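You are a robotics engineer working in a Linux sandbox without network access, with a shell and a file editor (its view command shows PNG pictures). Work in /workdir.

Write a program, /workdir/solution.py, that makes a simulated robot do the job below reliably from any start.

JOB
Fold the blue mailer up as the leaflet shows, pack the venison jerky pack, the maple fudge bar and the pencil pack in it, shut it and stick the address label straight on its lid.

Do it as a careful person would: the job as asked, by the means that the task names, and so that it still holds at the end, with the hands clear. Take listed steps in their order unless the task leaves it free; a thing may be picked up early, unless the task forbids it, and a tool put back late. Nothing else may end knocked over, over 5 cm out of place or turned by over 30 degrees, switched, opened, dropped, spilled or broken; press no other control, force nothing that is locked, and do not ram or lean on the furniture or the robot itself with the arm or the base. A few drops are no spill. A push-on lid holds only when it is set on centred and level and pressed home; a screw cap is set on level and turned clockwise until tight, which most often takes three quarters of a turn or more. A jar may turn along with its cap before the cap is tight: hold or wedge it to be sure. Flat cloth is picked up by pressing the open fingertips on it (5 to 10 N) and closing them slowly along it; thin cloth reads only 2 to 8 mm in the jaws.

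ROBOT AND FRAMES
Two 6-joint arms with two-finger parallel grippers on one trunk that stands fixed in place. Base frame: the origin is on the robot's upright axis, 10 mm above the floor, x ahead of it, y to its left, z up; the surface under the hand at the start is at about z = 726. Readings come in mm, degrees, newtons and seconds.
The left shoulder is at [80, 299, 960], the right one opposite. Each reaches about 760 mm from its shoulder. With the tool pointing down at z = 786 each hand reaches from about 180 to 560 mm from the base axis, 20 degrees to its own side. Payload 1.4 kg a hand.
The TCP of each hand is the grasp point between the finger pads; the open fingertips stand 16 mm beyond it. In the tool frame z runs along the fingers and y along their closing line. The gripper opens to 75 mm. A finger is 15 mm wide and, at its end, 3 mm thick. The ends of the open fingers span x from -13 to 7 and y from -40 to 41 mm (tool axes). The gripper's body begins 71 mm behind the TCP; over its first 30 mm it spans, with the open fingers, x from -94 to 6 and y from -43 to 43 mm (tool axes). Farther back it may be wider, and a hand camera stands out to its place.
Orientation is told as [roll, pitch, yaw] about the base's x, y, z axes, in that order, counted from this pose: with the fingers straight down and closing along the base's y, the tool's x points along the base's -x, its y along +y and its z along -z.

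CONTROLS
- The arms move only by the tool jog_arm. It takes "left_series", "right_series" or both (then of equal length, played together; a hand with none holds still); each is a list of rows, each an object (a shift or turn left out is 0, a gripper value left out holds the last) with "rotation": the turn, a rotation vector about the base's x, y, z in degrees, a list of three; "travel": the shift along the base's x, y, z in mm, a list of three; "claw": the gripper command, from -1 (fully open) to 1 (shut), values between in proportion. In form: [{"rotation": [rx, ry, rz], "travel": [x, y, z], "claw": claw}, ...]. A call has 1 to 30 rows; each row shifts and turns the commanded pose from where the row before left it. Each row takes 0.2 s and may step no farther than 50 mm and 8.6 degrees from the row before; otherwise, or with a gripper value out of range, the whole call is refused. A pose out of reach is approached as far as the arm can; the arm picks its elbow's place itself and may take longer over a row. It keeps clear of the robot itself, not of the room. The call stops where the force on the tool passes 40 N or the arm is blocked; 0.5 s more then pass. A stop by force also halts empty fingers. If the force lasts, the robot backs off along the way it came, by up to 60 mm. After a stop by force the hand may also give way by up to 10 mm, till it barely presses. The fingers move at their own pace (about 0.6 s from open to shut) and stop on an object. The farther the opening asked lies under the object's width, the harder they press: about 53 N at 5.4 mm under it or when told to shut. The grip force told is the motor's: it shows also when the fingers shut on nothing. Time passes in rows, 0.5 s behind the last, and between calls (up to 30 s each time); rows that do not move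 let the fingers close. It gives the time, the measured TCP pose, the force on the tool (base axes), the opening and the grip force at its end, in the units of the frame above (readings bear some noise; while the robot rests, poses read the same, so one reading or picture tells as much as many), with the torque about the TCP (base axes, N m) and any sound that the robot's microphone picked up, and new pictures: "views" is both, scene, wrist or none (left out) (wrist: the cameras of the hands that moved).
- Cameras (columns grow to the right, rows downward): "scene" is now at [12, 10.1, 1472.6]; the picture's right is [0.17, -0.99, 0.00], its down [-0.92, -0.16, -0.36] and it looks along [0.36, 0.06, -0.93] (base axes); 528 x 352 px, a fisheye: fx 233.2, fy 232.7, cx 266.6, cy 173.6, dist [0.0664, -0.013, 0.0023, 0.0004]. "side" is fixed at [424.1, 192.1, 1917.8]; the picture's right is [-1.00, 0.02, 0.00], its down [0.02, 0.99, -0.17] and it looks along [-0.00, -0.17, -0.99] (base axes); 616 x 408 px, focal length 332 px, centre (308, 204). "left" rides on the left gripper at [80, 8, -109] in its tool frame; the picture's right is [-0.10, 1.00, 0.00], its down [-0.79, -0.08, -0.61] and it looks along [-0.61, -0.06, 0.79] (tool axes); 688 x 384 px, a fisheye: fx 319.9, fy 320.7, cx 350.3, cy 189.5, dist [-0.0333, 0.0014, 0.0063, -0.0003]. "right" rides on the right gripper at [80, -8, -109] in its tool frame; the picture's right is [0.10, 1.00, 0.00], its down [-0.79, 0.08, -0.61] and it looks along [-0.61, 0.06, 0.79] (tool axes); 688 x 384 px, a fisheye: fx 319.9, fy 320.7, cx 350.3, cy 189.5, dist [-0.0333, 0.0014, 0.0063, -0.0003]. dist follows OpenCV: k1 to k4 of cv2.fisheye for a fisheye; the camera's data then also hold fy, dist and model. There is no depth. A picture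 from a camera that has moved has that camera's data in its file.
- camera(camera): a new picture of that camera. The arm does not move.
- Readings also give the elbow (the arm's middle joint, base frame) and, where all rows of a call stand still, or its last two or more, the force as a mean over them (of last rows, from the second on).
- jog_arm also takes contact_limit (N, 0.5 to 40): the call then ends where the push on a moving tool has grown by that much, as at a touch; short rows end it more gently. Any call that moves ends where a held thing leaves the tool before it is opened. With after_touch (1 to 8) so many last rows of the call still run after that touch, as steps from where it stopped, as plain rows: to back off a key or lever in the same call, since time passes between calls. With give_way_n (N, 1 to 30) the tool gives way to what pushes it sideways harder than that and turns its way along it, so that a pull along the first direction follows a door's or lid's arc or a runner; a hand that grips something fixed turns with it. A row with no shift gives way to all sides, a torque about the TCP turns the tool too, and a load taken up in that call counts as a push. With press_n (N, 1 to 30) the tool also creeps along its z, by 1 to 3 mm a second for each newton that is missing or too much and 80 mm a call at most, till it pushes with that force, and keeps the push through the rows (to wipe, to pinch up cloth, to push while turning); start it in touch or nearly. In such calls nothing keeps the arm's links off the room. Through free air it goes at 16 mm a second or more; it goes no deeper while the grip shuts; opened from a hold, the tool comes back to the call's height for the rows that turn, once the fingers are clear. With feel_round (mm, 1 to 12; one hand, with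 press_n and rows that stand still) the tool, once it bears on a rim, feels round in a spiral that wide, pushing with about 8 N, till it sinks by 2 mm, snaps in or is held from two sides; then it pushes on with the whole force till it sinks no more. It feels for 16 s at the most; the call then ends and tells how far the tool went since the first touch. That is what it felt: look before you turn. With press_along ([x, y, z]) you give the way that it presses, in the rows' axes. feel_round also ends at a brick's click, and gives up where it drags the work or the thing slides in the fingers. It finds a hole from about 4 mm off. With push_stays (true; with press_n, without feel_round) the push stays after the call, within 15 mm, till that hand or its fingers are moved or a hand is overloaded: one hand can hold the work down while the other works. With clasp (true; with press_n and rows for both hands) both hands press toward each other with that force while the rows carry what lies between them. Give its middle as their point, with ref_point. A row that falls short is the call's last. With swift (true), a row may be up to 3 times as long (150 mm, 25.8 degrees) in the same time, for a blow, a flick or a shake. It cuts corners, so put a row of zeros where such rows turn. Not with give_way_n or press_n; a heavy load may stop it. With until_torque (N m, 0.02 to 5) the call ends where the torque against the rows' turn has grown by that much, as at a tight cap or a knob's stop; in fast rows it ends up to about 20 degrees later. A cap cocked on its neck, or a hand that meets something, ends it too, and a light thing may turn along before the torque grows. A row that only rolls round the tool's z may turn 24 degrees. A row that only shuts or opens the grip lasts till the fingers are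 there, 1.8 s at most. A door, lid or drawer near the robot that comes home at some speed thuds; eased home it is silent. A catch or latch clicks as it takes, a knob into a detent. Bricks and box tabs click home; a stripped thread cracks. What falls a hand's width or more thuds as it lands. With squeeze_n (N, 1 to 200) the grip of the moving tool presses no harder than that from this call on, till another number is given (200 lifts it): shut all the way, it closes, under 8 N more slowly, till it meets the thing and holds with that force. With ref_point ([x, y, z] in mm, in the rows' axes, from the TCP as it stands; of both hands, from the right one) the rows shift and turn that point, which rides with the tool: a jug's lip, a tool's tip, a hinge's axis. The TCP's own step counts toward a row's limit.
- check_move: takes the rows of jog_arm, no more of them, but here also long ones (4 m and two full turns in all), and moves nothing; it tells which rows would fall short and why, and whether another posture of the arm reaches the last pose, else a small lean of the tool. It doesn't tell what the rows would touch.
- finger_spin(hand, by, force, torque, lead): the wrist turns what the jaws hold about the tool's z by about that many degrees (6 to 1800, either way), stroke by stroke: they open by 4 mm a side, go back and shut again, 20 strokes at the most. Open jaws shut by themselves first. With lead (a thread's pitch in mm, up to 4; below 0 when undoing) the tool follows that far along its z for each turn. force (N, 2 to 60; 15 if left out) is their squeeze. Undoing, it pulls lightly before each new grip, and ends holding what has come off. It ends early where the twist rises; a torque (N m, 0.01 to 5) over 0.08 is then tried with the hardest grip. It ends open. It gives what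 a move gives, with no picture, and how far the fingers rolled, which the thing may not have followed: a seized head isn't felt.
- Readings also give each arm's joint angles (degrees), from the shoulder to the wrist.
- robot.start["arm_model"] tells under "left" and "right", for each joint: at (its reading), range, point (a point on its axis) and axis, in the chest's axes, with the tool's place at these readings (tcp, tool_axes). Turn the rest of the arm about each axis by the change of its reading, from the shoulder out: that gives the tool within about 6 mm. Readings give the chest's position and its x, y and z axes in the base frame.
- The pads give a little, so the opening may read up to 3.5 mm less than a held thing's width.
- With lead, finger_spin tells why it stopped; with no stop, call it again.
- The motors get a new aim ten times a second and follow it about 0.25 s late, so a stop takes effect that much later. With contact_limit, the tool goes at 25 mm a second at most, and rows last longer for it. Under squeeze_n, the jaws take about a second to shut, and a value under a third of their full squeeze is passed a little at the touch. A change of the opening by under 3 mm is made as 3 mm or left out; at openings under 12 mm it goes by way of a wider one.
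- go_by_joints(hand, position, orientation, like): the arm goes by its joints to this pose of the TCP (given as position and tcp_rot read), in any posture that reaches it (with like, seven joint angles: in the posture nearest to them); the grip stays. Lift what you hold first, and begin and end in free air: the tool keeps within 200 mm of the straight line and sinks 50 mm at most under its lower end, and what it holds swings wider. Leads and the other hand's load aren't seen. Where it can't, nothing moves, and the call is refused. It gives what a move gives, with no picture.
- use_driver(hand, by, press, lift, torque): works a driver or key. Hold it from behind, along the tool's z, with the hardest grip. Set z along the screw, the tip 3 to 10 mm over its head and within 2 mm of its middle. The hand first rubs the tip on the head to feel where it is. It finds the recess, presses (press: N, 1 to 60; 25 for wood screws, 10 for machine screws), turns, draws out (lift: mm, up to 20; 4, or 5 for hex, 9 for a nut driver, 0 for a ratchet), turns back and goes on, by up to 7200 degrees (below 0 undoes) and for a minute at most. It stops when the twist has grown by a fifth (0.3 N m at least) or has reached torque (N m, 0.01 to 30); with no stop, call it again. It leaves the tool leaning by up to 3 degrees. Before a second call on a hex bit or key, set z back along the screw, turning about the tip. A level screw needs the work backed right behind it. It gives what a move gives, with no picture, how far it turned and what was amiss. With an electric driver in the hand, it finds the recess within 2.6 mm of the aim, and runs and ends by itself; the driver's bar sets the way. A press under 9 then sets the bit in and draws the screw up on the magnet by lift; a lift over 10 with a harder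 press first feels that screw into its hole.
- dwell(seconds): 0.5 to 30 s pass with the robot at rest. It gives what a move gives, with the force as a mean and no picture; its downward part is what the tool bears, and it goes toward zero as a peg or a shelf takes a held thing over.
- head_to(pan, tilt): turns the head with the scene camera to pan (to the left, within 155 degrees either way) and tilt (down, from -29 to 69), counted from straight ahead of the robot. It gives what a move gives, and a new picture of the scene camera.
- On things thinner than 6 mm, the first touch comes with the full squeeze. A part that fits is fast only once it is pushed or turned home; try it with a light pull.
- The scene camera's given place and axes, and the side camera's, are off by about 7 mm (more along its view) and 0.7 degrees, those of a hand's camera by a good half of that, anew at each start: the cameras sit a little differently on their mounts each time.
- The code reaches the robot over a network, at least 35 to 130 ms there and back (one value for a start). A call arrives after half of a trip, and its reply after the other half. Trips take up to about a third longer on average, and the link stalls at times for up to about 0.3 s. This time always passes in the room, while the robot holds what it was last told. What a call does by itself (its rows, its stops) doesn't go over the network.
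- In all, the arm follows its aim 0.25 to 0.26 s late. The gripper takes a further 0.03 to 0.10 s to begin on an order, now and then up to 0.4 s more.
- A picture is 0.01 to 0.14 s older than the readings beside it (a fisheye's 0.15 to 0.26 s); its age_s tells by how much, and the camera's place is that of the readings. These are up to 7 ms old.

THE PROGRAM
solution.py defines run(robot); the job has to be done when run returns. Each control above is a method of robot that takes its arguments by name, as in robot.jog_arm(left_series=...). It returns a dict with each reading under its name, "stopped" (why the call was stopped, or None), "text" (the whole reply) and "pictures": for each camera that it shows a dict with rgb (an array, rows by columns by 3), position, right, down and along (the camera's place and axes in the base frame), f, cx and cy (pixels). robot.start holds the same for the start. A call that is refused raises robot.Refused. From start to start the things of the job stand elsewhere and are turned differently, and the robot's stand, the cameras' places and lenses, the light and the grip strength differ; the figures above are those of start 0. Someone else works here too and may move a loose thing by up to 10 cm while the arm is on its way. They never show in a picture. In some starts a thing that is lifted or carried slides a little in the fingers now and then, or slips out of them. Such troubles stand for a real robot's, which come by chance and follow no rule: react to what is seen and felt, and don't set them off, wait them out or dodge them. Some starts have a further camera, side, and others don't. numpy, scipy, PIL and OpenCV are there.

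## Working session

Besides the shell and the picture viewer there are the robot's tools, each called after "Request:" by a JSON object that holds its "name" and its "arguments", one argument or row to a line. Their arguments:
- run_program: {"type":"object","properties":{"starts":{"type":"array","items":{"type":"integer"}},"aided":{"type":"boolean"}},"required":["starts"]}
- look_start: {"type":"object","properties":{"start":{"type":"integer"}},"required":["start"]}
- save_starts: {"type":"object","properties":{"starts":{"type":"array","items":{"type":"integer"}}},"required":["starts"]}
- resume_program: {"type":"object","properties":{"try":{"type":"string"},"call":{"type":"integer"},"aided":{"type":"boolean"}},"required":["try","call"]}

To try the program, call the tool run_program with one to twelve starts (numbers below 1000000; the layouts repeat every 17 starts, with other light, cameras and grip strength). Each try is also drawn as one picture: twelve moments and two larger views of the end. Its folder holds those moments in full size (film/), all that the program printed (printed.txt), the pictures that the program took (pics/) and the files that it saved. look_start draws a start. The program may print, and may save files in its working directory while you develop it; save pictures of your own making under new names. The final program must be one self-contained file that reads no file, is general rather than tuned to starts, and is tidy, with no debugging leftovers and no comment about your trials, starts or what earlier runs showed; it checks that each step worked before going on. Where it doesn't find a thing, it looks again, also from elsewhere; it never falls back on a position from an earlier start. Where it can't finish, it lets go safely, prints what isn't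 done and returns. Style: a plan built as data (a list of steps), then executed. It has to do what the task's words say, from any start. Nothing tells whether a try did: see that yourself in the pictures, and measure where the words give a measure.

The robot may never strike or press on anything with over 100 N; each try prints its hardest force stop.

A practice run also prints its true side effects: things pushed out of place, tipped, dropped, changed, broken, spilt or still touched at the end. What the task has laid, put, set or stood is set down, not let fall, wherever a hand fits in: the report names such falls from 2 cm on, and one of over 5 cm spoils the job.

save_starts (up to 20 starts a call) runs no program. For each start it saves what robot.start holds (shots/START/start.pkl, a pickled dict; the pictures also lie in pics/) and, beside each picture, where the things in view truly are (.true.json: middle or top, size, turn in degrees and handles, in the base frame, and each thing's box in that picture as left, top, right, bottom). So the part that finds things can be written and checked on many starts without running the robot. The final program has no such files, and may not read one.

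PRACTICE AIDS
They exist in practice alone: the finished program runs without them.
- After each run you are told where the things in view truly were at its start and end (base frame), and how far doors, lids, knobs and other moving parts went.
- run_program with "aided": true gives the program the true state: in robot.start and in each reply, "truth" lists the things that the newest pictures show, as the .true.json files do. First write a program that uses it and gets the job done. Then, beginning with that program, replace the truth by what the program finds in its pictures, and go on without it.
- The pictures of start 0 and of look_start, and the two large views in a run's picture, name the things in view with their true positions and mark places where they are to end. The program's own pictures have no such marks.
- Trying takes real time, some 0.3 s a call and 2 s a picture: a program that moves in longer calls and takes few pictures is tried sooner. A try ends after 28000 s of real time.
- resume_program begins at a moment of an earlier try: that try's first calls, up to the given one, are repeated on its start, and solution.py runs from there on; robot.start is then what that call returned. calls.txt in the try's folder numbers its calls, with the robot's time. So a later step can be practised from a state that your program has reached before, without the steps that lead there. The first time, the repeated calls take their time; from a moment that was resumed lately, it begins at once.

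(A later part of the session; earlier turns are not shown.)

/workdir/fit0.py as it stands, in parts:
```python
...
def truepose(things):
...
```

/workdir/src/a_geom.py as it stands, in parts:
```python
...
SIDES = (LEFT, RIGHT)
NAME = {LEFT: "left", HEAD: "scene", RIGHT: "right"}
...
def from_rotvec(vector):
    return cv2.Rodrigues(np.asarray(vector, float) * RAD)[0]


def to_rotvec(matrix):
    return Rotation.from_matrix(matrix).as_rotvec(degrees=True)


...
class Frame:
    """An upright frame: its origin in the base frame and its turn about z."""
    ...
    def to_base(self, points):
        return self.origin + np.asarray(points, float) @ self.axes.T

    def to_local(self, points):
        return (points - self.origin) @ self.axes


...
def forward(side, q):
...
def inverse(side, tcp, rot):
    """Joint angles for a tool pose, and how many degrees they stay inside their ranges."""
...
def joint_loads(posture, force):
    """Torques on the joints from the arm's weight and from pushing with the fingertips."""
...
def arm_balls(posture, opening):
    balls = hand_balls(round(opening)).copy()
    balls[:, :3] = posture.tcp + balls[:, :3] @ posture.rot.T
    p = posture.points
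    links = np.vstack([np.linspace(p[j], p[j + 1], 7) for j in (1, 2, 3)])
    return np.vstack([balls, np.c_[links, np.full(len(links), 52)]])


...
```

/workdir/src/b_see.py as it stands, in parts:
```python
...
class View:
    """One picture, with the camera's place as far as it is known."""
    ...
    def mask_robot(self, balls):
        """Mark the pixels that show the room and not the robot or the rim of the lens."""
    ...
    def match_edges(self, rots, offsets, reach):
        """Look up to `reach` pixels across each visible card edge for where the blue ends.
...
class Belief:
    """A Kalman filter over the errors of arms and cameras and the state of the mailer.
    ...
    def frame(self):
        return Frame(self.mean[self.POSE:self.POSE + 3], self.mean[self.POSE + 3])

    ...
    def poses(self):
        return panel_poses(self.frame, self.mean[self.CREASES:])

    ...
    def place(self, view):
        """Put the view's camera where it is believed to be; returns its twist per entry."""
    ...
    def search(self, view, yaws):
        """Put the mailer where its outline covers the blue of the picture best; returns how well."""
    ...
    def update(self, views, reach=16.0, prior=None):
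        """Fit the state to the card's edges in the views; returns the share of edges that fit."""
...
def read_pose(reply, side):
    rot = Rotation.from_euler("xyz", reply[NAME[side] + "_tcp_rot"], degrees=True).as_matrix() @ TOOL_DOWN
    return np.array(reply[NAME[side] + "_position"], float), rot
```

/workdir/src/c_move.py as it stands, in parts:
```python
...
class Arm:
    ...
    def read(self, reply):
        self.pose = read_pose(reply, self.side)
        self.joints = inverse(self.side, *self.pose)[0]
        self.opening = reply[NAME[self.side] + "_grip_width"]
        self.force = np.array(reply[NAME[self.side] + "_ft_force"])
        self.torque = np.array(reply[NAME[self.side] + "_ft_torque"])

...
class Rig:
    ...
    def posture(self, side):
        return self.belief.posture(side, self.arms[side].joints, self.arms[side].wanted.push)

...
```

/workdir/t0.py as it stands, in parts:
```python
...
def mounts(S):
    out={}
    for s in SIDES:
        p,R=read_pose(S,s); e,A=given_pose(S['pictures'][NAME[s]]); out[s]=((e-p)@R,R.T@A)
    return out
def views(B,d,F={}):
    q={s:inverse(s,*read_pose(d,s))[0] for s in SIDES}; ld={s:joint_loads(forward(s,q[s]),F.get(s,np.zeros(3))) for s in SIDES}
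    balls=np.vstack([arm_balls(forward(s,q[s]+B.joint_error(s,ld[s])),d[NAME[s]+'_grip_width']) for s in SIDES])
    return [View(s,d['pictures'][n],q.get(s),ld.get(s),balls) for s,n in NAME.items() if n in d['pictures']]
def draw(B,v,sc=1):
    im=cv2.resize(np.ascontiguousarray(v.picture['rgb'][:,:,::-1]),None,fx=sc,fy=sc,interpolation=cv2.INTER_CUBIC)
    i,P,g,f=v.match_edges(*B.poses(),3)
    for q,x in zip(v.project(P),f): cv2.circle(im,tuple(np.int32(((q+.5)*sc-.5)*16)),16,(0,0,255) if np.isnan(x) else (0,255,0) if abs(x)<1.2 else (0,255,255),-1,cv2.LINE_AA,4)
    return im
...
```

Request:
{"name": "run_program", "arguments": {
  "starts": [0,2,3,6,9,12],
  "aided": true
}}

```text
start 0: the program ran to its end; ended at 206 s after 150 calls; force stops 0; side effects: none; picture: runs/055_start0/film.png
truly, at the start (base frame, mm): blue mailer middle [344.0, 66.0, 727.0], turned -126.0 degrees; venison jerky pack middle [338.0, 408.0, 737.0], turned -72.0 degrees; blue mailer inside top [347.0, 64.0, 728.0], turned -126.0 degrees; maple fudge bar middle [415.0, 430.0, 737.0], turned -74.0 degrees; pencil pack middle [492.0, 452.0, 737.0], turned -76.0 degrees; address label middle [300.0, -380.0, 801.0], turned -94.0 degrees; blue mailer left front ear middle [338.0, 220.0, 727.0], turned to -0.0 degrees (shut 90.0, open 0.0); blue mailer right outer wall middle [265.0, -43.0, 727.0], turned to -0.0 degrees (shut 90.0, open 0.0); blue mailer right wall top middle [241.0, -75.0, 727.0], turned to 0.0 degrees (shut 90.0, open 0.0); blue mailer right front ear middle [196.0, 23.0, 727.0], turned to -0.0 degrees (shut 90.0, open 0.0); blue mailer left wall top middle [446.0, 208.0, 727.0], turned to 0.0 degrees (shut 90.0, open 0.0); blue mailer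 left outer wall middle [422.0, 176.0, 727.0], turned to -0.0 degrees (shut 90.0, open 0.0); blue mailer right inner wall middle [218.0, -107.0, 727.0], turned to 0.0 degrees (shut 90.0, open 0.0); blue mailer right back ear middle [349.0, -87.0, 727.0], turned to 0.0 degrees (shut 90.0, open 0.0); blue mailer left inner wall middle [469.0, 240.0, 727.0], turned to 0.0 degrees (shut 90.0, open 0.0); treat tray middle [415.0, 430.0, 730.0], turned -74.0 degrees
truly, at the end (base frame, mm): blue mailer middle [344.0, 66.0, 727.0], turned -126.0 degrees; venison jerky pack middle [338.0, 408.0, 737.0], turned -72.0 degrees; blue mailer inside top [347.0, 64.0, 728.0], turned -126.0 degrees; maple fudge bar middle [415.0, 430.0, 737.0], turned -74.0 degrees; pencil pack middle [492.0, 452.0, 737.0], turned -76.0 degrees; address label middle [300.0, -380.0, 801.0], turned -94.0 degrees; label feeder middle [340.0, -383.0, 763.0], turned -94.0 degrees; treat tray middle [415.0, 430.0, 730.0], turned -74.0 degrees; blue mailer left front ear middle [338.0, 220.0, 727.0], turned to -0.0 degrees (shut 90.0, open 0.0); blue mailer left inner wall middle [469.0, 240.0, 727.0], turned to 0.0 degrees (shut 90.0, open 0.0); blue mailer left wall top middle [446.0, 208.0, 727.0], turned to 0.0 degrees (shut 90.0, open 0.0)
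truly, parts that move: blue mailer left front ear turns from 90 (shut) to 0 (open) degrees: -0 at the start, -0 to -0 on the way, -0 at the end; blue mailer right outer wall turns from 90 (shut) to 0 (open) degrees: -0 at the start, -0 to -0 on the way, -0 at the end; blue mailer right wall top turns from 90 (shut) to 0 (open) degrees: 0 at the start, 0 to 0 on the way, 0 at the end; blue mailer right front ear turns from 90 (shut) to 0 (open) degrees: -0 at the start, -0 to -0 on the way, -0 at the end; blue mailer left wall top turns from 90 (shut) to 0 (open) degrees: 0 at the start, 0 to 0 on the way, 0 at the end; blue mailer left outer wall turns from 90 (shut) to 0 (open) degrees: -0 at the start, -0 to -0 on the way, -0 at the end; blue mailer right inner wall turns from 90 (shut) to 0 (open) degrees: 0 at the start, 0 to 0 on the way, 0 at the end; blue mailer right back ear turns from 90 (shut) to 0 (open) degrees: 0 at the start, 0 to 0 on the way, 0 at the end

start 2: the program ran to its end; ended at 202 s after 150 calls; force stops 0; side effects: none; picture: runs/055_start2/film.png
truly, at the start (base frame, mm): blue mailer middle [453.0, -109.0, 731.0], turned -42.0 degrees; venison jerky pack middle [606.0, 253.0, 742.0], turned 99.0 degrees; blue mailer inside top [456.0, -106.0, 733.0], turned -42.0 degrees; maple fudge bar middle [527.0, 243.0, 742.0], turned 97.0 degrees; pencil pack middle [448.0, 234.0, 742.0], turned 95.0 degrees; address label middle [404.0, -452.0, 805.0], turned -102.0 degrees; label feeder middle [444.0, -460.0, 767.0], turned -102.0 degrees; blue mailer right front ear middle [479.0, -260.0, 731.0], turned to -0.0 degrees (shut 90.0, open 0.0); blue mailer front wall middle [389.0, -179.0, 731.0], turned to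 0.0 degrees (shut 90.0, open 0.0); treat tray middle [527.0, 243.0, 734.0], turned 97.0 degrees
truly, at the end (base frame, mm): blue mailer middle [453.0, -109.0, 731.0], turned -42.0 degrees; venison jerky pack middle [606.0, 253.0, 742.0], turned 99.0 degrees; blue mailer inside top [456.0, -106.0, 733.0], turned -42.0 degrees; maple fudge bar middle [527.0, 243.0, 742.0], turned 97.0 degrees; pencil pack middle [448.0, 234.0, 742.0], turned 95.0 degrees; address label middle [404.0, -452.0, 805.0], turned -102.0 degrees; label feeder middle [444.0, -460.0, 767.0], turned -102.0 degrees; blue mailer right front ear middle [479.0, -260.0, 731.0], turned to -0.0 degrees (shut 90.0, open 0.0); treat tray middle [527.0, 243.0, 734.0], turned 97.0 degrees
truly, parts that move: blue mailer right front ear turns from 90 (shut) to 0 (open) degrees: -0 at the start, -0 to -0 on the way, -0 at the end; blue mailer front wall turns from 90 (shut) to 0 (open) degrees: 0 at the start, 0 to 0 on the way, 0 at the end; blue mailer left lid wing turns from 90 (shut) to 0 (open) degrees: 0 at the start, 0 to 0 on the way, 0 at the end; blue mailer left back ear turns from 90 (shut) to 0 (open) degrees: 0 at the start, 0 to 0 on the way, 0 at the end; blue mailer lid turns from 90 (shut) to 0 (open) degrees: -0 at the start, -0 to -0 on the way, -0 at the end; blue mailer tuck flap turns from 90 (shut) to 0 (open) degrees: -0 at the start, -0 to -0 on the way, -0 at the end; blue mailer back wall turns from 90 (shut) to 0 (open) degrees: -0 at the start, -0 to -0 on the way, -0 at the end; blue mailer left outer wall turns from 90 (shut) to 0 (open) degrees: -0 at the start, -0 to -0 on the way, -0 at the end

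start 3: the program ran to its end; ended at 210 s after 150 calls; force stops 0; side effects: none; picture: runs/055_start3/film.png
truly, at the start (base frame, mm): blue mailer middle [375.0, 26.0, 737.0], turned -102.0 degrees; venison jerky pack middle [339.0, 407.0, 747.0], turned -55.0 degrees; blue mailer inside top [379.0, 25.0, 738.0], turned -102.0 degrees; maple fudge bar middle [406.0, 450.0, 747.0], turned -57.0 degrees; pencil pack middle [473.0, 494.0, 747.0], turned -59.0 degrees; address label middle [373.0, -387.0, 810.0], turned -59.0 degrees; blue mailer front wall middle [282.0, 47.0, 737.0], turned to 0.0 degrees (shut 90.0, open 0.0); blue mailer right front ear middle [257.0, -72.0, 737.0], turned to -0.0 degrees (shut 90.0, open 0.0); blue mailer right outer wall middle [346.0, -106.0, 737.0], turned to -0.0 degrees (shut 90.0, open 0.0); blue mailer left front ear middle [309.0, 165.0, 737.0], turned to -0.0 degrees (shut 90.0, open 0.0); blue mailer right wall top middle [337.0, -144.0, 737.0], turned to 0.0 degrees (shut 90.0, open 0.0); blue mailer left outer wall middle [404.0, 158.0, 737.0], turned to -0.0 degrees (shut 90.0, open 0.0); blue mailer back wall middle [468.0, 6.0, 737.0], turned to -0.0 degrees (shut 90.0, open 0.0); blue mailer right inner wall middle [329.0, -183.0, 737.0], turned to 0.0 degrees (shut 90.0, open 0.0); blue mailer right back ear middle [441.0, -113.0, 737.0], turned to 0.0 degrees (shut 90.0, open 0.0); blue mailer left inner wall middle [421.0, 235.0, 737.0], turned to 0.0 degrees (shut 90.0, open 0.0)
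truly, at the end (base frame, mm): blue mailer middle [375.0, 26.0, 737.0], turned -102.0 degrees; venison jerky pack middle [339.0, 407.0, 747.0], turned -55.0 degrees; blue mailer inside top [379.0, 25.0, 738.0], turned -102.0 degrees; maple fudge bar middle [406.0, 450.0, 747.0], turned -57.0 degrees; pencil pack middle [473.0, 494.0, 747.0], turned -59.0 degrees; address label middle [373.0, -387.0, 810.0], turned -59.0 degrees; treat tray middle [406.0, 450.0, 740.0], turned -57.0 degrees; label feeder middle [407.0, -365.0, 773.0], turned -59.0 degrees; blue mailer left inner wall middle [421.0, 235.0, 737.0], turned to 0.0 degrees (shut 90.0, open 0.0); blue mailer left front ear middle [309.0, 165.0, 737.0], turned to -0.0 degrees (shut 90.0, open 0.0); blue mailer left wall top middle [413.0, 197.0, 737.0], turned to 0.0 degrees (shut 90.0, open 0.0); blue mailer right inner wall middle [329.0, -183.0, 737.0], turned to 0.0 degrees (shut 90.0, open 0.0); blue mailer left outer wall middle [404.0, 158.0, 737.0], turned to -0.0 degrees (shut 90.0, open 0.0)
truly, parts that move: blue mailer front wall turns from 90 (shut) to 0 (open) degrees: 0 at the start, 0 to 0 on the way, 0 at the end; blue mailer right front ear turns from 90 (shut) to 0 (open) degrees: -0 at the start, -0 to -0 on the way, -0 at the end; blue mailer right outer wall turns from 90 (shut) to 0 (open) degrees: -0 at the start, -0 to -0 on the way, -0 at the end; blue mailer left front ear turns from 90 (shut) to 0 (open) degrees: -0 at the start, -0 to -0 on the way, -0 at the end; blue mailer right wall top turns from 90 (shut) to 0 (open) degrees: 0 at the start, 0 to 0 on the way, 0 at the end; blue mailer left outer wall turns from 90 (shut) to 0 (open) degrees: -0 at the start, -0 to -0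 on the way, -0 at the end; blue mailer back wall turns from 90 (shut) to 0 (open) degrees: -0 at the start, -0 to -0 on the way, -0 at the end; blue mailer right inner wall turns from 90 (shut) to 0 (open) degrees: 0 at the start, 0 to 0 on the way, 0 at the end

start 6: the program ran to its end; ended at 191 s after 148 calls; force stops 0; side effects: none; picture: runs/055_start6/film.png
truly, at the start (base frame, mm): blue mailer middle [240.0, -170.0, 736.0], turned -107.0 degrees; venison jerky pack middle [407.0, 231.0, 746.0], turned -39.0 degrees; blue mailer inside top [244.0, -171.0, 737.0], turned -107.0 degrees; maple fudge bar middle [460.0, 291.0, 746.0], turned -41.0 degrees; pencil pack middle [513.0, 351.0, 746.0], turned -43.0 degrees; address label middle [293.0, -535.0, 809.0], turned -71.0 degrees; blue mailer back wall middle [331.0, -198.0, 736.0], turned to -0.0 degrees (shut 90.0, open 0.0); blue mailer lid middle [421.0, -227.0, 736.0], turned to -0.0 degrees (shut 90.0, open 0.0); blue mailer left back ear middle [366.0, -82.0, 736.0], turned to 0.0 degrees (shut 90.0, open 0.0); blue mailer left lid wing middle [455.0, -118.0, 736.0], turned to 0.0 degrees (shut 90.0, open 0.0); blue mailer left outer wall middle [281.0, -41.0, 736.0], turned to -0.0 degrees (shut 90.0, open 0.0); blue mailer right back ear middle [293.0, -314.0, 736.0], turned to 0.0 degrees (shut 90.0, open 0.0); blue mailer right lid wing middle [386.0, -336.0, 736.0], turned to 0.0 degrees (shut 90.0, open 0.0); blue mailer tuck flap middle [507.0, -254.0, 736.0], turned to -0.0 degrees (shut 90.0, open 0.0); blue mailer left inner wall middle [304.0, 35.0, 736.0], turned to 0.0 degrees (shut 90.0, open 0.0); blue mailer left wall top middle [293.0, -3.0, 736.0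], turned to 0.0 degrees (shut 90.0, open 0.0)
truly, at the end (base frame, mm): blue mailer middle [240.0, -170.0, 736.0], turned -107.0 degrees; venison jerky pack middle [407.0, 231.0, 746.0], turned -39.0 degrees; blue mailer inside top [244.0, -171.0, 737.0], turned -107.0 degrees; maple fudge bar middle [460.0, 291.0, 746.0], turned -41.0 degrees; pencil pack middle [513.0, 351.0, 746.0], turned -43.0 degrees; address label middle [293.0, -535.0, 809.0], turned -71.0 degrees; label feeder middle [331.0, -522.0, 772.0], turned -71.0 degrees; blue mailer right inner wall middle [176.0, -374.0, 736.0], turned to 0.0 degrees (shut 90.0, open 0.0); blue mailer right wall top middle [187.0, -336.0, 736.0], turned to 0.0 degrees (shut 90.0, open 0.0); blue mailer right back ear middle [293.0, -314.0, 736.0], turned to 0.0 degrees (shut 90.0, open 0.0); blue mailer right outer wall middle [199.0, -298.0, 736.0], turned to -0.0 degrees (shut 90.0, open 0.0); blue mailer right lid wing middle [386.0, -336.0, 736.0], turned to 0.0 degrees (shut 90.0, open 0.0); treat tray middle [460.0, 291.0, 739.0], turned -41.0 degrees; blue mailer back wall middle [331.0, -198.0, 736.0], turned to -0.0 degrees (shut 90.0, open 0.0); blue mailer lid middle [421.0, -227.0, 736.0], turned to -0.0 degrees (shut 90.0, open 0.0); blue mailer tuck flap middle [507.0, -254.0, 736.0], turned to -0.0 degrees (shut 90.0, open 0.0)
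truly, parts that move: blue mailer back wall turns from 90 (shut) to 0 (open) degrees: -0 at the start, -0 to -0 on the way, -0 at the end; blue mailer lid turns from 90 (shut) to 0 (open) degrees: -0 at the start, -0 to -0 on the way, -0 at the end; blue mailer left back ear turns from 90 (shut) to 0 (open) degrees: 0 at the start, 0 to 0 on the way, 0 at the end; blue mailer left lid wing turns from 90 (shut) to 0 (open) degrees: 0 at the start, 0 to 0 on the way, 0 at the end; blue mailer left outer wall turns from 90 (shut) to 0 (open) degrees: -0 at the start, -0 to -0 on the way, -0 at the end; blue mailer right back ear turns from 90 (shut) to 0 (open) degrees: 0 at the start, 0 to 0 on the way, 0 at the end; blue mailer right lid wing turns from 90 (shut) to 0 (open) degrees: 0 at the start, 0 to 0 on the way, 0 at the end; blue mailer tuck flap turns from 90 (shut) to 0 (open) degrees: -0 at the start, -0 to -0 on the way, -0 at the end
1 [-21. -37. 135.  69. 105. -29.] a pose was out of reach ["right hand out of reach, approached as far as the arm can: row 6 (row 6: the arm would meet the robot's body; short by 18.0 mm and 6.0 degrees)"]
1 [  9. -14. 121.  47.  80. -73.] a pose was out of reach ["right hand out of reach, approached as far as the arm can: row 1 (row 1: the arm would meet the robot's body; short by 7.0 mm and 6.0 degrees)"]

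start 9: the program ran to its end; ended at 192 s after 150 calls; force stops 0; side effects: none; picture: runs/055_start9/film.png
truly, at the start (base frame, mm): blue mailer middle [424.0, -51.0, 746.0], turned -81.0 degrees; venison jerky pack middle [502.0, 323.0, 757.0], turned -91.0 degrees; blue mailer inside top [428.0, -50.0, 748.0], turned -81.0 degrees; maple fudge bar middle [582.0, 319.0, 757.0], turned -93.0 degrees; pencil pack middle [662.0, 315.0, 757.0], turned -95.0 degrees; address label middle [437.0, -420.0, 820.0], turned -116.0 degrees; label feeder middle [474.0, -438.0, 782.0], turned -116.0 degrees; blue mailer right inner wall middle [459.0, -262.0, 746.0], turned to 0.0 degrees (shut 90.0, open 0.0); blue mailer right front ear middle [351.0, -186.0, 746.0], turned to -0.0 degrees (shut 90.0, open 0.0); blue mailer right wall top middle [452.0, -223.0, 746.0], turned to 0.0 degrees (shut 90.0, open 0.0); blue mailer right outer wall middle [446.0, -184.0, 746.0], turned to -0.0 degrees (shut 90.0, open 0.0); blue mailer left inner wall middle [390.0, 160.0, 746.0], turned to 0.0 degrees (shut 90.0, open 0.0); treat tray middle [582.0, 319.0, 749.0], turned -93.0 degrees; blue mailer front wall middle [330.0, -66.0, 746.0], turned to 0.0 degrees (shut 90.0, open 0.0); blue mailer left wall top middle [396.0, 122.0, 746.0], turned to 0.0 degrees (shut 90.0, open 0.0); blue mailer right back ear middle [537.0, -155.0, 746.0], turned to 0.0 degrees (shut 90.0, open 0.0)
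truly, at the end (base frame, mm): blue mailer middle [424.0, -51.0, 746.0], turned -81.0 degrees; venison jerky pack middle [502.0, 323.0, 757.0], turned -91.0 degrees; blue mailer inside top [428.0, -50.0, 748.0], turned -81.0 degrees; maple fudge bar middle [582.0, 319.0, 757.0], turned -93.0 degrees; pencil pack middle [662.0, 315.0, 757.0], turned -95.0 degrees; address label middle [437.0, -420.0, 820.0], turned -116.0 degrees; label feeder middle [474.0, -438.0, 782.0], turned -116.0 degrees; blue mailer right inner wall middle [459.0, -262.0, 746.0], turned to 0.0 degrees (shut 90.0, open 0.0); blue mailer right front ear middle [351.0, -186.0, 746.0], turned to -0.0 degrees (shut 90.0, open 0.0); blue mailer right wall top middle [452.0, -223.0, 746.0], turned to 0.0 degrees (shut 90.0, open 0.0); blue mailer left inner wall middle [390.0, 160.0, 746.0], turned to 0.0 degrees (shut 90.0, open 0.0); treat tray middle [582.0, 319.0, 749.0], turned -93.0 degrees
truly, parts that move: blue mailer right inner wall turns from 90 (shut) to 0 (open) degrees: 0 at the start, 0 to 0 on the way, 0 at the end; blue mailer right front ear turns from 90 (shut) to 0 (open) degrees: -0 at the start, -0 to -0 on the way, -0 at the end; blue mailer right wall top turns from 90 (shut) to 0 (open) degrees: 0 at the start, 0 to 0 on the way, 0 at the end; blue mailer right outer wall turns from 90 (shut) to 0 (open) degrees: -0 at the start, -0 to -0 on the way, -0 at the end; blue mailer left inner wall turns from 90 (shut) to 0 (open) degrees: 0 at the start, 0 to 0 on the way, 0 at the end; blue mailer front wall turns from 90 (shut) to 0 (open) degrees: 0 at the start, 0 to 0 on the way, 0 at the end; blue mailer left wall top turns from 90 (shut) to 0 (open) degrees: 0 at the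 start, 0 to 0 on the way, 0 at the end; blue mailer right back ear turns from 90 (shut) to 0 (open) degrees: 0 at the start, 0 to 0 on the way, 0 at the end

start 12: the program ran to its end; ended at 195 s after 150 calls; force stops 0; side effects: none; picture: runs/055_start12/film.png
truly, at the start (base frame, mm): blue mailer middle [262.0, -180.0, 727.0], turned -84.0 degrees; venison jerky pack middle [415.0, 198.0, 738.0], turned -14.0 degrees; blue mailer inside top [266.0, -179.0, 729.0], turned -84.0 degrees; maple fudge bar middle [437.0, 275.0, 738.0], turned -16.0 degrees; pencil pack middle [460.0, 352.0, 738.0], turned -18.0 degrees; address label middle [295.0, -488.0, 801.0], turned -96.0 degrees; blue mailer back wall middle [357.0, -169.0, 727.0], turned to -0.0 degrees (shut 90.0, open 0.0); blue mailer lid middle [450.0, -158.0, 727.0], turned to -0.0 degrees (shut 90.0, open 0.0); blue mailer right back ear middle [369.0, -290.0, 727.0], turned to 0.0 degrees (shut 90.0, open 0.0); blue mailer left back ear middle [342.0, -48.0, 727.0], turned to 0.0 degrees (shut 90.0, open 0.0); blue mailer right lid wing middle [463.0, -272.0, 727.0], turned to 0.0 degrees (shut 90.0, open 0.0); blue mailer left inner wall middle [238.0, 33.0, 727.0], turned to 0.0 degrees (shut 90.0, open 0.0); blue mailer right outer wall middle [277.0, -314.0, 727.0], turned to -0.0 degrees (shut 90.0, open 0.0); blue mailer left lid wing middle [437.0, -45.0, 727.0], turned to 0.0 degrees (shut 90.0, open 0.0); blue mailer left wall top middle [242.0, -6.0, 727.0], turned to 0.0 degrees (shut 90.0, open 0.0); blue mailer left outer wall middle [247.0, -46.0, 727.0], turned to -0.0 degrees (shut 90.0, open 0.0)
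truly, at the end (base frame, mm): blue mailer middle [262.0, -180.0, 727.0], turned -84.0 degrees; venison jerky pack middle [415.0, 198.0, 738.0], turned -14.0 degrees; blue mailer inside top [266.0, -179.0, 729.0], turned -84.0 degrees; maple fudge bar middle [437.0, 275.0, 738.0], turned -16.0 degrees; pencil pack middle [460.0, 352.0, 738.0], turned -18.0 degrees; address label middle [295.0, -488.0, 801.0], turned -96.0 degrees; label feeder middle [335.0, -492.0, 763.0], turned -96.0 degrees; blue mailer right inner wall middle [286.0, -392.0, 727.0], turned to 0.0 degrees (shut 90.0, open 0.0); blue mailer right wall top middle [281.0, -353.0, 727.0], turned to 0.0 degrees (shut 90.0, open 0.0); blue mailer right outer wall middle [277.0, -314.0, 727.0], turned to -0.0 degrees (shut 90.0, open 0.0); blue mailer right front ear middle [182.0, -311.0, 727.0], turned to -0.0 degrees (shut 90.0, open 0.0); blue mailer right back ear middle [369.0, -290.0, 727.0], turned to 0.0 degrees (shut 90.0, open 0.0); treat tray middle [437.0, 275.0, 730.0], turned -16.0 degrees; blue mailer right lid wing middle [463.0, -272.0, 727.0], turned to 0.0 degrees (shut 90.0, open 0.0); blue mailer front wall middle [167.0, -190.0, 727.0], turned to 0.0 degrees (shut 90.0, open 0.0); blue mailer back wall middle [357.0, -169.0, 727.0], turned to -0.0 degrees (shut 90.0, open 0.0)
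truly, parts that move: blue mailer back wall turns from 90 (shut) to 0 (open) degrees: -0 at the start, -0 to -0 on the way, -0 at the end; blue mailer lid turns from 90 (shut) to 0 (open) degrees: -0 at the start, -0 to -0 on the way, -0 at the end; blue mailer right back ear turns from 90 (shut) to 0 (open) degrees: 0 at the start, 0 to 0 on the way, 0 at the end; blue mailer left back ear turns from 90 (shut) to 0 (open) degrees: 0 at the start, 0 to 0 on the way, 0 at the end; blue mailer right lid wing turns from 90 (shut) to 0 (open) degrees: 0 at the start, 0 to 0 on the way, 0 at the end; blue mailer left inner wall turns from 90 (shut) to 0 (open) degrees: 0 at the start, 0 to 0 on the way, 0 at the end; blue mailer right outer wall turns from 90 (shut) to 0 (open) degrees: -0 at the start, -0 to -0 on the way, -0 at the end; blue mailer left lid wing turns from 90 (shut) to 0 (open) degrees: 0 at the start, 0 to 0 on the way, 0 at the end
```

```bash
cd /workdir
python3 - <<'E'
s=open('t0.py').read()
a=s.index('def views'); b=s.index('def draw')
s=s[:a]+'''def views(B,d,F={}):
    q={s:inverse(s,*read_pose(d,s))[0] for s in SIDES}; Z=np.zeros(3)
    balls=np.vstack([arm_balls(B.posture(s,q[s],F.get(s,Z)),d[NAME[s]+'_grip_width']) for s in SIDES])
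    V=[View(s,d['pictures'][n],q.get(s),F.get(s,Z)) for s,n in NAME.items() if n in d['pictures']]
    for v in V: B.place(v); v.mask_robot(balls)
    return V
def load(p): return [pickle.load(open(f,'rb')) for f in sorted(glob.glob(p))]
'''+s[b:]
open('t0.py','w').write(s)
E
cat > t2.py <<'E'
from t0 import *
from fit0 import truepose
np.set_printoptions(precision=1,suppress=True,linewidth=200)
OBS={}
for st in (0,2,3,6,9,12):
    S=pickle.load(open(f'shots/{st}/start.pkl','rb')); B=Belief(mounts(S))
    D=load(f'runs/055_start{st}/s*.pkl')
    c,yaw=truepose({t['name']:t for d in D for t in d['truth']}); T=Frame(c-[0,0,1.2],yaw)
    v=views(B,D[0])[0]; t=time.time(); sh=B.search(v,np.arange(-180,180,8)); f=B.update([v],16)
    print(st,'search %.2f %.2f %.1fs'%(sh,f,time.time()-t),B.mean[84:88]-[*T.origin,yaw])
    AV=[];sh=[]
    for d in D[1:]:
        V=views(B,d); sh.append(B.update(V,40)); AV+=V
    print('  ',np.percentile(sh,[0,10,50]).round(2),B.mean[84:88]-[*T.origin,yaw])
    pickle.dump((B.mounts,B.mean,B.cov),open(f'v/b{st}.pkl','wb'))
    m=B.mean.copy(); B.WOBBLE=Belief.WOBBLE*20
    for v,d in zip(AV,D[1:]):
        B.mean=m.copy(); B.cov=np.eye(B.SIZE)*1e-8; f=B.update([v],20); n=len(v.match_edges(*B.poses(),3)[0])
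        if f>.85 and n>110: OBS.setdefault((st,v.side),[]).append((v.joints,joint_loads(forward(v.side,v.joints),np.zeros(3)),T.to_base(B.frame.to_local(v.eye)),T.axes@B.frame.axes.T@v.axes,B.mounts[v.side],d['prev'][v.side],inverse(v.side,*d['sent'][v.side])[0]))
pickle.dump(OBS,open('v/obs.pkl','wb')); print({k:len(o) for k,o in OBS.items()},D[1]['keys'])
E
python3 t2.py; cat > t3.py <<'E'
from t0 import *
from scipy.optimize import least_squares
np.set_printoptions(precision=1,suppress=True,linewidth=200)
OBS=pickle.load(open('v/obs.pkl','rb'))
def res(x,O,s):
    r=[]
    for q,ld,e,A,m,*_ in O:
        a=forward(s,q+x[:6]+ld*[0,.045,.08,.47,0,0]*(1+x[15])+np.tanh(ld/.05)*[0,0,0,.08,.03,0]); R=a.rot@m[1]
        p=a.tcp+a.rot@m[0]+R@x[6:9]
        r.append(np.r_[p+x[12:15]-e,5*to_rotvec(R@from_rotvec(x[9:12])@A.T)])
    return np.r_[np.ravel(r),x[6:9]/5,x[9:12]/.5,x[12:]/30]
X={}
for (st,s),O in OBS.items():
    o=least_squares(res,np.zeros(16),args=(O,s),loss='soft_l1'); r=o.fun[:-10].reshape(-1,6); print(st,s,np.sqrt((r**2).mean(0)),'%.0f'%abs(r).max(),o.x); X[st,s]=o.x,r
pickle.dump(X,open('v/x.pkl','wb'))
E
python3 t3.py
```

```text
0 search 0.70 0.96 0.3s [-11.2  12.3   1.7   0.6]
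   [0.7 0.8 0.9] [-3.8  5.3 -0.4  0.5]
2 search 0.75 0.98 0.3s [-7.1  2.7 -3.2  0.1]
   [0.2 0.8 0.9] [-6.7  0.5  1.2  0.3]
3 search 0.89 0.99 0.3s [-6.6 -7.1  4.5 -0.3]
   [0.8 0.9 0.9] [-6.8 -2.4  3.9 -0.3]
6 search 0.65 1.00 0.3s [ 3.9  6.4 -4.4  0.3]
   [0.6 0.7 0.8] [ 2.6  1.4 -0.5 -0.1]
9 search 0.95 0.99 0.3s [-3.3  2.4 -0.  -0.3]
   [0.8 0.9 0.9] [-2.9 -0.8  0.5 -0.2]
12 search 0.68 0.99 0.3s [ 1.3 15.   5.9  0.1]
   [0.7 0.7 0.9] [-2.4  4.4  3.3  0. ]
{(0, -1): 32, (0, 1): 25, (2, -1): 32, (2, 1): 34, (3, -1): 35, (3, 1): 35, (6, -1): 13, (6, 1): 15, (9, -1): 33, (9, 1): 33, (12, -1): 24, (12, 1): 23} ['stopped', 'text', 'taken', 'truth', 'pictures']
0 -1 [0.7 0.7 0.8 1.1 0.7 0.7] 3 [ 0.4 -0.2 -0.4 -0.7  1.8 -0.8  2.  -0.1  3.8 -0.6 -0.2 -0.2 -4.2 -2.9 -2.3 -0.5]
0 1 [0.8 1.  1.  1.7 0.8 0.7] 3 [ -0.1  -0.2  -0.1  -3.9   0.4   0.8   0.9   1.7   7.4  -0.3   0.1   0.1 -15.7  -1.4   2.1  -0.3]
2 -1 [2.7 1.3 1.3 1.2 1.1 0.9] 12 [ 0.1  0.1  0.   4.8  0.  -0.3 -0.1 -2.   6.8 -0.1  0.3  0.2 20.   5.4 -2.4 -0.3]
2 1 [0.6 1.  1.  1.  0.6 0.6] 3 [ -0.3  -0.3  -0.3  -2.7  -0.4   0.1   5.8  -0.1   0.3  -0.4   0.2   0.  -10.3   0.6   1.4  -0.3]
3 -1 [1.9 1.1 0.8 0.8 0.5 0.8] 6 [-0.6 -0.3 -0.   5.8 -1.   0.8 -0.9  1.3  5.1 -0.1  0.   0.  24.1 -0.3 -6.3 -0.3]
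3 1 [0.8 0.9 0.8 0.9 0.8 0.8] 2 [ 0.2 -0.2 -0.  -2.4  0.9  3.   4.8  4.2 -6.3 -0.3 -0.1 -0.2 -8.  -1.5  0.4 -0.3]
6 -1 [0.7 0.6 1.  0.4 0.4 0.8] 2 [ -0.6  -0.1   0.2  -3.4  -0.5  -1.1   2.4  -2.    3.5  -0.2   0.3   0.1 -12.6  -1.2   0.8  -0.2]
6 1 [0.4 0.7 0.5 0.7 0.4 0.8] 2 [-0.4 -0.1 -0.2  0.7 -1.1  0.7  0.1 -2.4 -8.8 -0.2  0.4  0.3  5.1 -0.7 -0.  -0.1]
9 -1 [1.  0.9 1.8 1.8 0.8 1.3] 5 [-0.5 -0.1 -0.1  2.7 -1.4  1.5  0.3  2.2 -5.3  0.4  0.   0.  12.3  3.7 -1.7  0.1]
9 1 [0.8 0.7 0.6 0.8 0.7 0.9] 2 [ -0.    0.   -0.2  -3.5  -0.2   1.6   4.    0.5  -6.2  -0.3   0.1   0.  -13.2  -2.    2.4  -0.3]
12 -1 [0.8 0.5 0.5 0.6 0.6 0.7] 2 [ 0.1  0.1 -0.6  0.3  0.7  4.3  0.9  1.8  7.8 -0.1  0.2  0.2  0.8  2.4 -2.3 -0.4]
12 1 [1.  0.7 0.6 1.6 1.  0.7] 5 [ 0.1 -0.7  0.8  3.3 -0.6  4.5  1.3 -1.4  3.9 -0.1  0.1  0.  19.9 -5.1 -2.  -0.3]
```

```bash
cd /workdir; cat > t4.py <<'E'
from t0 import *
np.set_printoptions(precision=1,suppress=True,linewidth=200)
OBS=pickle.load(open('v/obs.pkl','rb'));X=pickle.load(open('v/x.pkl','rb'))
for k in ((2,-1),(3,-1)):
    x,r=X[k]; s=k[1]
    for (q,ld,e,A,m,*_),rr in zip(OBS[k],r):
        a0=forward(s,q); a=forward(s,q+x[:6]+ld*[0,.045,.08,.47,0,0]*(1+x[15])); dp=a.tcp+x[12:15]-a0.tcp
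        print(q.round().astype(int),a0.tcp.round().astype(int),'dp',dp.round().astype(int),'res',-rr[:3])
    print()
E
python3 t4.py
```

```text
[ 20  10 109  20  76 -70] [494 147 959] dp [  1  11 -20] res [-1.2 -0.8  1.3]
[ 47  31  99  26  94 -34] [391  -5 846] dp [  4  22 -11] res [ 0.4  0.5 -0.3]
[ 69  42  76  52 121 -22] [309 -71 880] dp [12 24 -5] res [-0.1 -0.1 -4. ]
[ 52  28 102  34 126 -14] [383  63 878] dp [ 7 20 -6] res [ 0.2 -0.6 -1.1]
[ 41  32  80  61 101 -30] [396  78 914] dp [ 3 19 -4] res [-0.1 -2.1  0.5]
[ 41  38  61  71 103 -33] [429  55 957] dp [ 4 19 -6] res [-0.3 -0.5 -0.3]
[ 43  50  45  61  78 -46] [452 -74 935] dp [  3  20 -13] res [-3.6 -0.  -0.3]
[35 57 59 30 89 -9] [541 -34 827] dp [  0  18 -17] res [0.8 0.3 0.5]
[ 43  23  93  51 105  26] [357  57 908] dp [ 3 21 -6] res [ 0.4  0.  -0.2]
[ 41  28 101  27  80  48] [350 -36 864] dp [  2  20 -12] res [-0.2  0.5 -0.3]
[ 25  22 118  24  86  38] [368 111 820] dp [-2 15 -7] res [-0.  -0.1  2.1]
[ 30  11 103  46  70  18] [335  59 950] dp [ 1 16 -8] res [1.2 0.2 0.2]
[ 33  12 111  23  80  13] [382  41 921] dp [  1  17 -14] res [1.3 0.7 0.2]
[22 32 83 63 46 23] [357  39 954] dp [ 4 11 -2] res [ 0.1 -1.2  0.6]
[28 39 67 52 62 36] [441 -15 949] dp [  2  14 -11] res [1.3 1.7 1.2]
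[ 5 52 48 69 48 35] [527 127 957] dp [ 3  6 -7] res [-8.  -3.2 -0.5]
[10 68 41 72 46 11] [501 101 849] dp [ 2  7 -3] res [-11.8  -4.9  -1.3]
[ 8 41 86 33 49 12] [490 124 864] dp [ 0  7 -8] res [ 1.2 -1.5  2.2]
[ 24  35 106  36  41 -27] [327  61 824] dp [ 2 13 -2] res [2.1 0.9 1.2]
[ 41   2 142  -5  77 -49] [327  57 858] dp [  4  19 -17] res [ 0.5  1.2 -1.3]
[ 49  46  78  33 123 -49] [476   6 861] dp [  7  19 -11] res [ 1.6  0.9 -0.1]
[ 39  34 106   8  70  61] [364 -69 833] dp [  3  18 -15] res [-0.4  1.4 -0.8]
[ 28   7 124   2  78  85] [413  22 954] dp [  5  13 -21] res [-1.2 -0.1  0.1]
[ 30   5 129   6  73  84] [358  22 922] dp [  4  14 -18] res [0.2 1.1 0.4]
[ 34  40  75  28  63 101] [ 462 -115  956] dp [  6  14 -20] res [-2.3 -0.2 -0. ]
[ 26  40  75  49  80 101] [481  11 892] dp [  0  14 -13] res [-1.2  0.2  1.1]
[ 40  39  88  29 106  77] [456 -25 840] dp [  1  19 -15] res [ 0.2 -0.2 -0. ]
[ 60  61  47  59 127  82] [ 394 -145  846] dp [  8  24 -12] res [-0.  -0.2 -3.5]
[ 47  31  98  27  94 -33] [389  -5 844] dp [  4  22 -11] res [-0.2  0.2 -0.8]
[ 43  23  93  52 106  26] [357  55 909] dp [ 3 21 -6] res [-0.5 -1.1 -0. ]
[28 40 65 53 63 35] [445 -12 949] dp [  2  14 -11] res [-0.1  0.3  1. ]
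[ 49  46  79  33 123 -48] [475   8 861] dp [  7  19 -10] res [ 1.5  0.6 -0.6]

[  3  39  85  52  49 -57] [471 195 855] dp [ 1  3 -4] res [0.  0.3 1. ]
[ 21  30  78  65  50 -43] [402  77 948] dp [ 3  9 -4] res [ 0.4 -0.2 -1. ]
[ -4  34  96  48  56 -24] [428 249 845] dp [ 1 -1 -1] res [ 0.5 -0.8  1. ]
[ 13  26 101  37  50  -2] [408 108 891] dp [ 3  6 -5] res [-0.4 -0.3  1.1]
[37 33 95 34 73 20] [359  -6 842] dp [ 5 16 -8] res [-0.3  0.4 -0.2]
[15 27 90 59 55 37] [382  95 941] dp [ 6  6 -1] res [ 0.4  0.6 -0.4]
[19 36 86 56 45 34] [377  45 918] dp [9 7 0] res [-1.   0.8 -0.1]
[14 41 73 72 43 18] [396  79 943] dp [9 5 2] res [-4.4 -1.8  0. ]
[14 27 92 74 73 20] [324 167 914] dp [5 5 5] res [-0.1  1.  -0.6]
[  1  -6 120  47  64  14] [330 213 956] dp [ 0  0 -7] res [ 0.8  0.4 -0.3]
[ 32   0 128  22  89 -10] [349 126 896] dp [  2  14 -15] res [ 0.7 -0.2  0.5]
[ 36  21 105  18  90 -24] [439  46 890] dp [  4  16 -18] res [1.5 1.5 0.1]
[ 47  -1 119  45 114 -20] [311 147 936] dp [  7  18 -10] res [0.7 0.3 0.2]
[ 59  32  86  49 134 -14] [373  16 930] dp [14 20 -9] res [ 0.5 -0.6 -0.8]
[ 44  48  67  55 114 -34] [459  43 869] dp [ 7 18 -8] res [ 1.1  1.2 -0.4]
[ 23  48  63  67  96 -28] [479 165 869] dp [ 1 11 -4] res [-5.5 -2.3  0.1]
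[  9  49  68  65  83 -28] [473 234 835] dp [-1  5 -1] res [-5.3 -3.1  0.9]
[ 32  38  80  65  87 -41] [392 113 867] dp [ 3 14 -1] res [-0.3 -0.4 -0.8]
[ 33  50  63  49  92 -48] [513  50 851] dp [  3  16 -12] res [-3.  -1.1 -0.1]
[ 20  38  76  56 105 -66] [512 225 900] dp [  0  10 -10] res [-0.3 -0.5  0.3]
[ 18  32  71  68  81 -68] [476 175 946] dp [-1 10 -9] res [-0.6 -1.5  0.1]
[  4   7 121  24  75 -53] [436 266 896] dp [ -2   2 -16] res [0.9 0.6 0.9]
[ 15   2 124  17  56 -70] [423 139 931] dp [  2   7 -19] res [ 0.2  2.1 -1.6]
[ -9  -5 123  43  63 -30] [346 287 929] dp [-1 -4 -8] res [ 0.7 -0.6  1. ]
[ 12 -21 134  59  82 -72] [256 279 921] dp [-3  4 -8] res [ 1.1 -0.1 -0.2]
[ 43  26 116   0 116  -2] [432  60 837] dp [  8  17 -18] res [ 0.5  0.9 -0.6]
[ 61  18  97  54 113  54] [264  -8 922] dp [12 23 -8] res [-1.3 -0.3 -1.4]
[ 37   3 130  31  98  87] [300  90 866] dp [  4  15 -12] res [-0.3 -0.1 -0.5]
[ 21  15 107  57  87  59] [332 146 899] dp [ 2  8 -3] res [0.7 0.5 1.1]
[ 5 38 84 56 63 72] [463 155 883] dp [ 4  3 -3] res [-0.9 -0.9  1.1]
[ -6  13 124  58  53  60] [296 194 907] dp [ 9 -2  3] res [0.5 0.3 0.6]
[ 21  30  78  65  50 -42] [402  78 950] dp [ 3  9 -4] res [ 0.7  1.  -0. ]
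[14 27 92 75 72 20] [324 166 915] dp [5 5 5] res [ 0.2  1.  -0.8]
[ 23  48  62  67  95 -28] [478 164 872] dp [ 1 11 -4] res [-5.5 -1.7  1. ]
[ 16   2 124  17  56 -70] [422 137 930] dp [  2   7 -19] res [-0.3  0.5 -1.4]
```

```bash
cd /workdir; cat > t4.py <<'E'
from t0 import *
np.set_printoptions(precision=1,suppress=True,linewidth=200)
OBS=pickle.load(open('v/obs.pkl','rb'));X=pickle.load(open('v/x.pkl','rb'))
L=[]
for k in X:
    x,r=X[k]; s=k[1]
    for (q,ld,e,A,m,*_),rr in zip(OBS[k],r):
        a=forward(s,q+x[:6]+ld*[0,.045,.08,.47,0,0]*(1+x[15])); q2=inverse(s,a.tcp+x[12:15],a.rot)[0]
        R=A@from_rotvec(x[9:12]).T@m[1].T; p=e-R@(m[0]+m[1]@x[6:9]); q3=inverse(s,p,R)[0]
        L.append((abs(q2-q)[2],k,q.round().astype(int),q2-q,q3-q,-rr))
L.sort(key=lambda t:-t[0])
for l in L[:26]: print(*l[1:])
E
python3 t4.py
```

```text
(2, -1) [10 68 41 72 46 11] [ -0.8  14.7 -27.6  19.4   0.2  -1.6] [-0.1  5.8 -9.1  9.6 -0.4 -0.7] [-11.8  -4.9  -1.3  -2.    3.5   0.3]
(2, -1) [ 5 52 48 69 48 35] [ -0.7  10.8 -18.7  14.3  -0.   -1.4] [-0.3  6.  -9.   9.7 -0.5 -0.8] [-8.  -3.2 -0.5 -2.5  3.6 -0.1]
(3, -1) [ 23  48  62  67  95 -28] [ -1.7   7.3 -11.5  10.2  -0.9  -0.2] [-1.2  5.6 -8.6  9.1 -1.1  0. ] [-5.5 -1.7  1.  -0.7  0.  -0.8]
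(3, -1) [ 23  48  63  67  96 -28] [ -1.7   7.2 -11.4  10.2  -0.9  -0.2] [-1.1  5.6 -8.5  9.  -1.  -0. ] [-5.5 -2.3  0.1 -0.2  0.1 -1.6]
(3, -1) [  9  49  68  65  83 -28] [ -1.    7.1 -11.4  10.3  -0.9   0.4] [-0.5  5.5 -8.6  9.1 -1.   0.6] [-5.3 -3.1  0.9 -0.3  0.3 -1.6]
(3, -1) [ 33  50  63  49  92 -48] [ -2.1   6.6 -10.4  10.   -1.3  -0.6] [-1.8  6.1 -9.3  9.8 -1.3 -0.4] [-3.  -1.1 -0.1  0.5  1.  -0.5]
(3, -1) [14 41 73 72 43 18] [-1.3  6.7 -9.8  9.9 -0.8 -0.2] [-0.9  5.5 -7.9  8.6 -0.7  0.2] [-4.4 -1.8  0.   0.7 -0.8 -0.9]
(2, -1) [ 43  50  45  61  78 -46] [-1.9  5.7 -8.9  9.4 -0.6 -2.3] [-1.6  4.5 -6.5  8.3 -0.3 -1.9] [-3.6 -0.  -0.3  1.2 -0.   0.6]
(2, 1) [ -7  53  35  76  73 -83] [-0.4 -4.8  8.7 -6.3 -0.5  0.1] [-0.3 -4.9  9.4 -6.8 -0.5  0.3] [ 0.1  1.3 -2.2  0.8  0.2 -0.3]
(3, -1) [  3  39  85  52  49 -57] [-0.7  5.9 -8.4  8.7 -1.   0.7] [-0.8  5.7 -8.4  8.8 -0.9  0.8] [ 0.   0.3  1.   0.3 -0.5  0.5]
(3, -1) [ 5 38 84 56 63 72] [-0.8  5.9 -8.4  8.6 -1.   0.6] [-0.7  5.4 -8.   8.3 -0.7  0.9] [-0.9 -0.9  1.1  1.  -1.4  0.7]
(3, -1) [ 20  38  76  56 105 -66] [-1.6  5.9 -8.3  8.3 -1.  -0.2] [-1.5  6.  -8.5  8.6 -1.   0.1] [-0.3 -0.5  0.3  0.2  0.1  0.8]
(3, -1) [ 18  32  71  68  81 -68] [-1.6  6.2 -8.3  8.3 -1.  -0.1] [-1.3  6.2 -8.1  8.4 -0.9 -0. ] [-0.6 -1.5  0.1  0.6  0.  -0.5]
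(3, -1) [19 36 86 56 45 34] [-1.6  5.8 -8.1  9.3 -0.9 -0.6] [-1.7  5.4 -7.5  9.  -0.7 -0.6] [-1.   0.8 -0.1  0.6 -1.2  0.3]
(3, -1) [ 21  30  78  65  50 -43] [-1.7  6.  -7.8  8.9 -1.  -0.7] [-1.7  6.3 -7.9  8.9 -0.9 -0.7] [ 0.4 -0.2 -1.   0.7  0.4 -0.4]
(3, -1) [ 21  30  78  65  50 -42] [-1.7  6.  -7.8  8.8 -1.  -0.7] [-1.9  6.2 -8.   9.  -0.7 -0.7] [ 0.7  1.  -0.   1.2 -0.1  0.5]
(2, -1) [35 57 59 30 89 -9] [-1.6  5.  -7.7  8.8 -0.8 -1.8] [-1.6  4.8 -7.6  8.7 -1.3 -2.3] [ 0.8  0.3  0.5 -1.8  0.  -2.9]
(3, -1) [ 44  48  67  55 114 -34] [-2.6  5.1 -7.5  7.8 -1.1 -1.3] [-2.8  5.4 -7.9  8.2 -1.1 -1.4] [ 1.1  1.2 -0.4  1.2  0.9  0.7]
(2, -1) [28 40 65 53 63 35] [-1.5  5.2 -7.4  8.8 -0.4 -2.2] [-1.5  5.2 -7.6  9.1 -0.4 -2.3] [-0.1  0.3  1.  -0.1 -0.4 -0.6]
(3, -1) [ 32  38  80  65  87 -41] [-2.3  5.3 -7.3  8.1 -0.7 -0.8] [-2.2  5.5 -7.3  8.  -0.6 -0.6] [-0.3 -0.4 -0.8  0.9  0.1  0.7]
(0, 1) [20 49 61 70 80  9] [ 0.4 -4.2  7.3 -6.8  0.4  1.3] [ 0.2 -4.4  7.7 -6.9  0.1  1.2] [-0.5 -0.9 -0.1  1.5  0.7  0. ]
(2, -1) [ 8 41 86 33 49 12] [-0.9  4.9 -7.2  8.8 -0.2 -1.6] [-0.7  5.2 -8.1  9.5 -0.5 -1.5] [ 1.2 -1.5  2.2 -1.7  0.8 -0.5]
(2, -1) [28 39 67 52 62 36] [-1.5  5.1 -7.2  8.7 -0.4 -2.2] [-1.8  5.2 -7.6  9.2 -0.5 -2.4] [ 1.3  1.7  1.2 -0.4 -0.1  0.5]
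(3, -1) [ -4  34  96  48  56 -24] [-0.3  5.3 -7.2  7.7 -1.   1.2] [-0.2  5.2 -7.3  7.8 -1.   1.4] [ 0.5 -0.8  1.  -0.1 -0.4  0.2]
(9, 1) [ 23  56  54  63  94 -65] [ 0.4 -3.7  7.1 -6.4 -0.2  2. ] [ 0.4 -3.9  7.6 -6.6  0.   2.2] [-1.2  0.2 -0.4 -0.6 -0.4 -0.7]
(3, -1) [15 27 90 59 55 37] [-1.4  5.6 -6.9  7.9 -0.9 -0.2] [-1.5  5.7 -7.   8.1 -0.9 -0.3] [ 0.4  0.6 -0.4  0.1  0.4  0.1]
```

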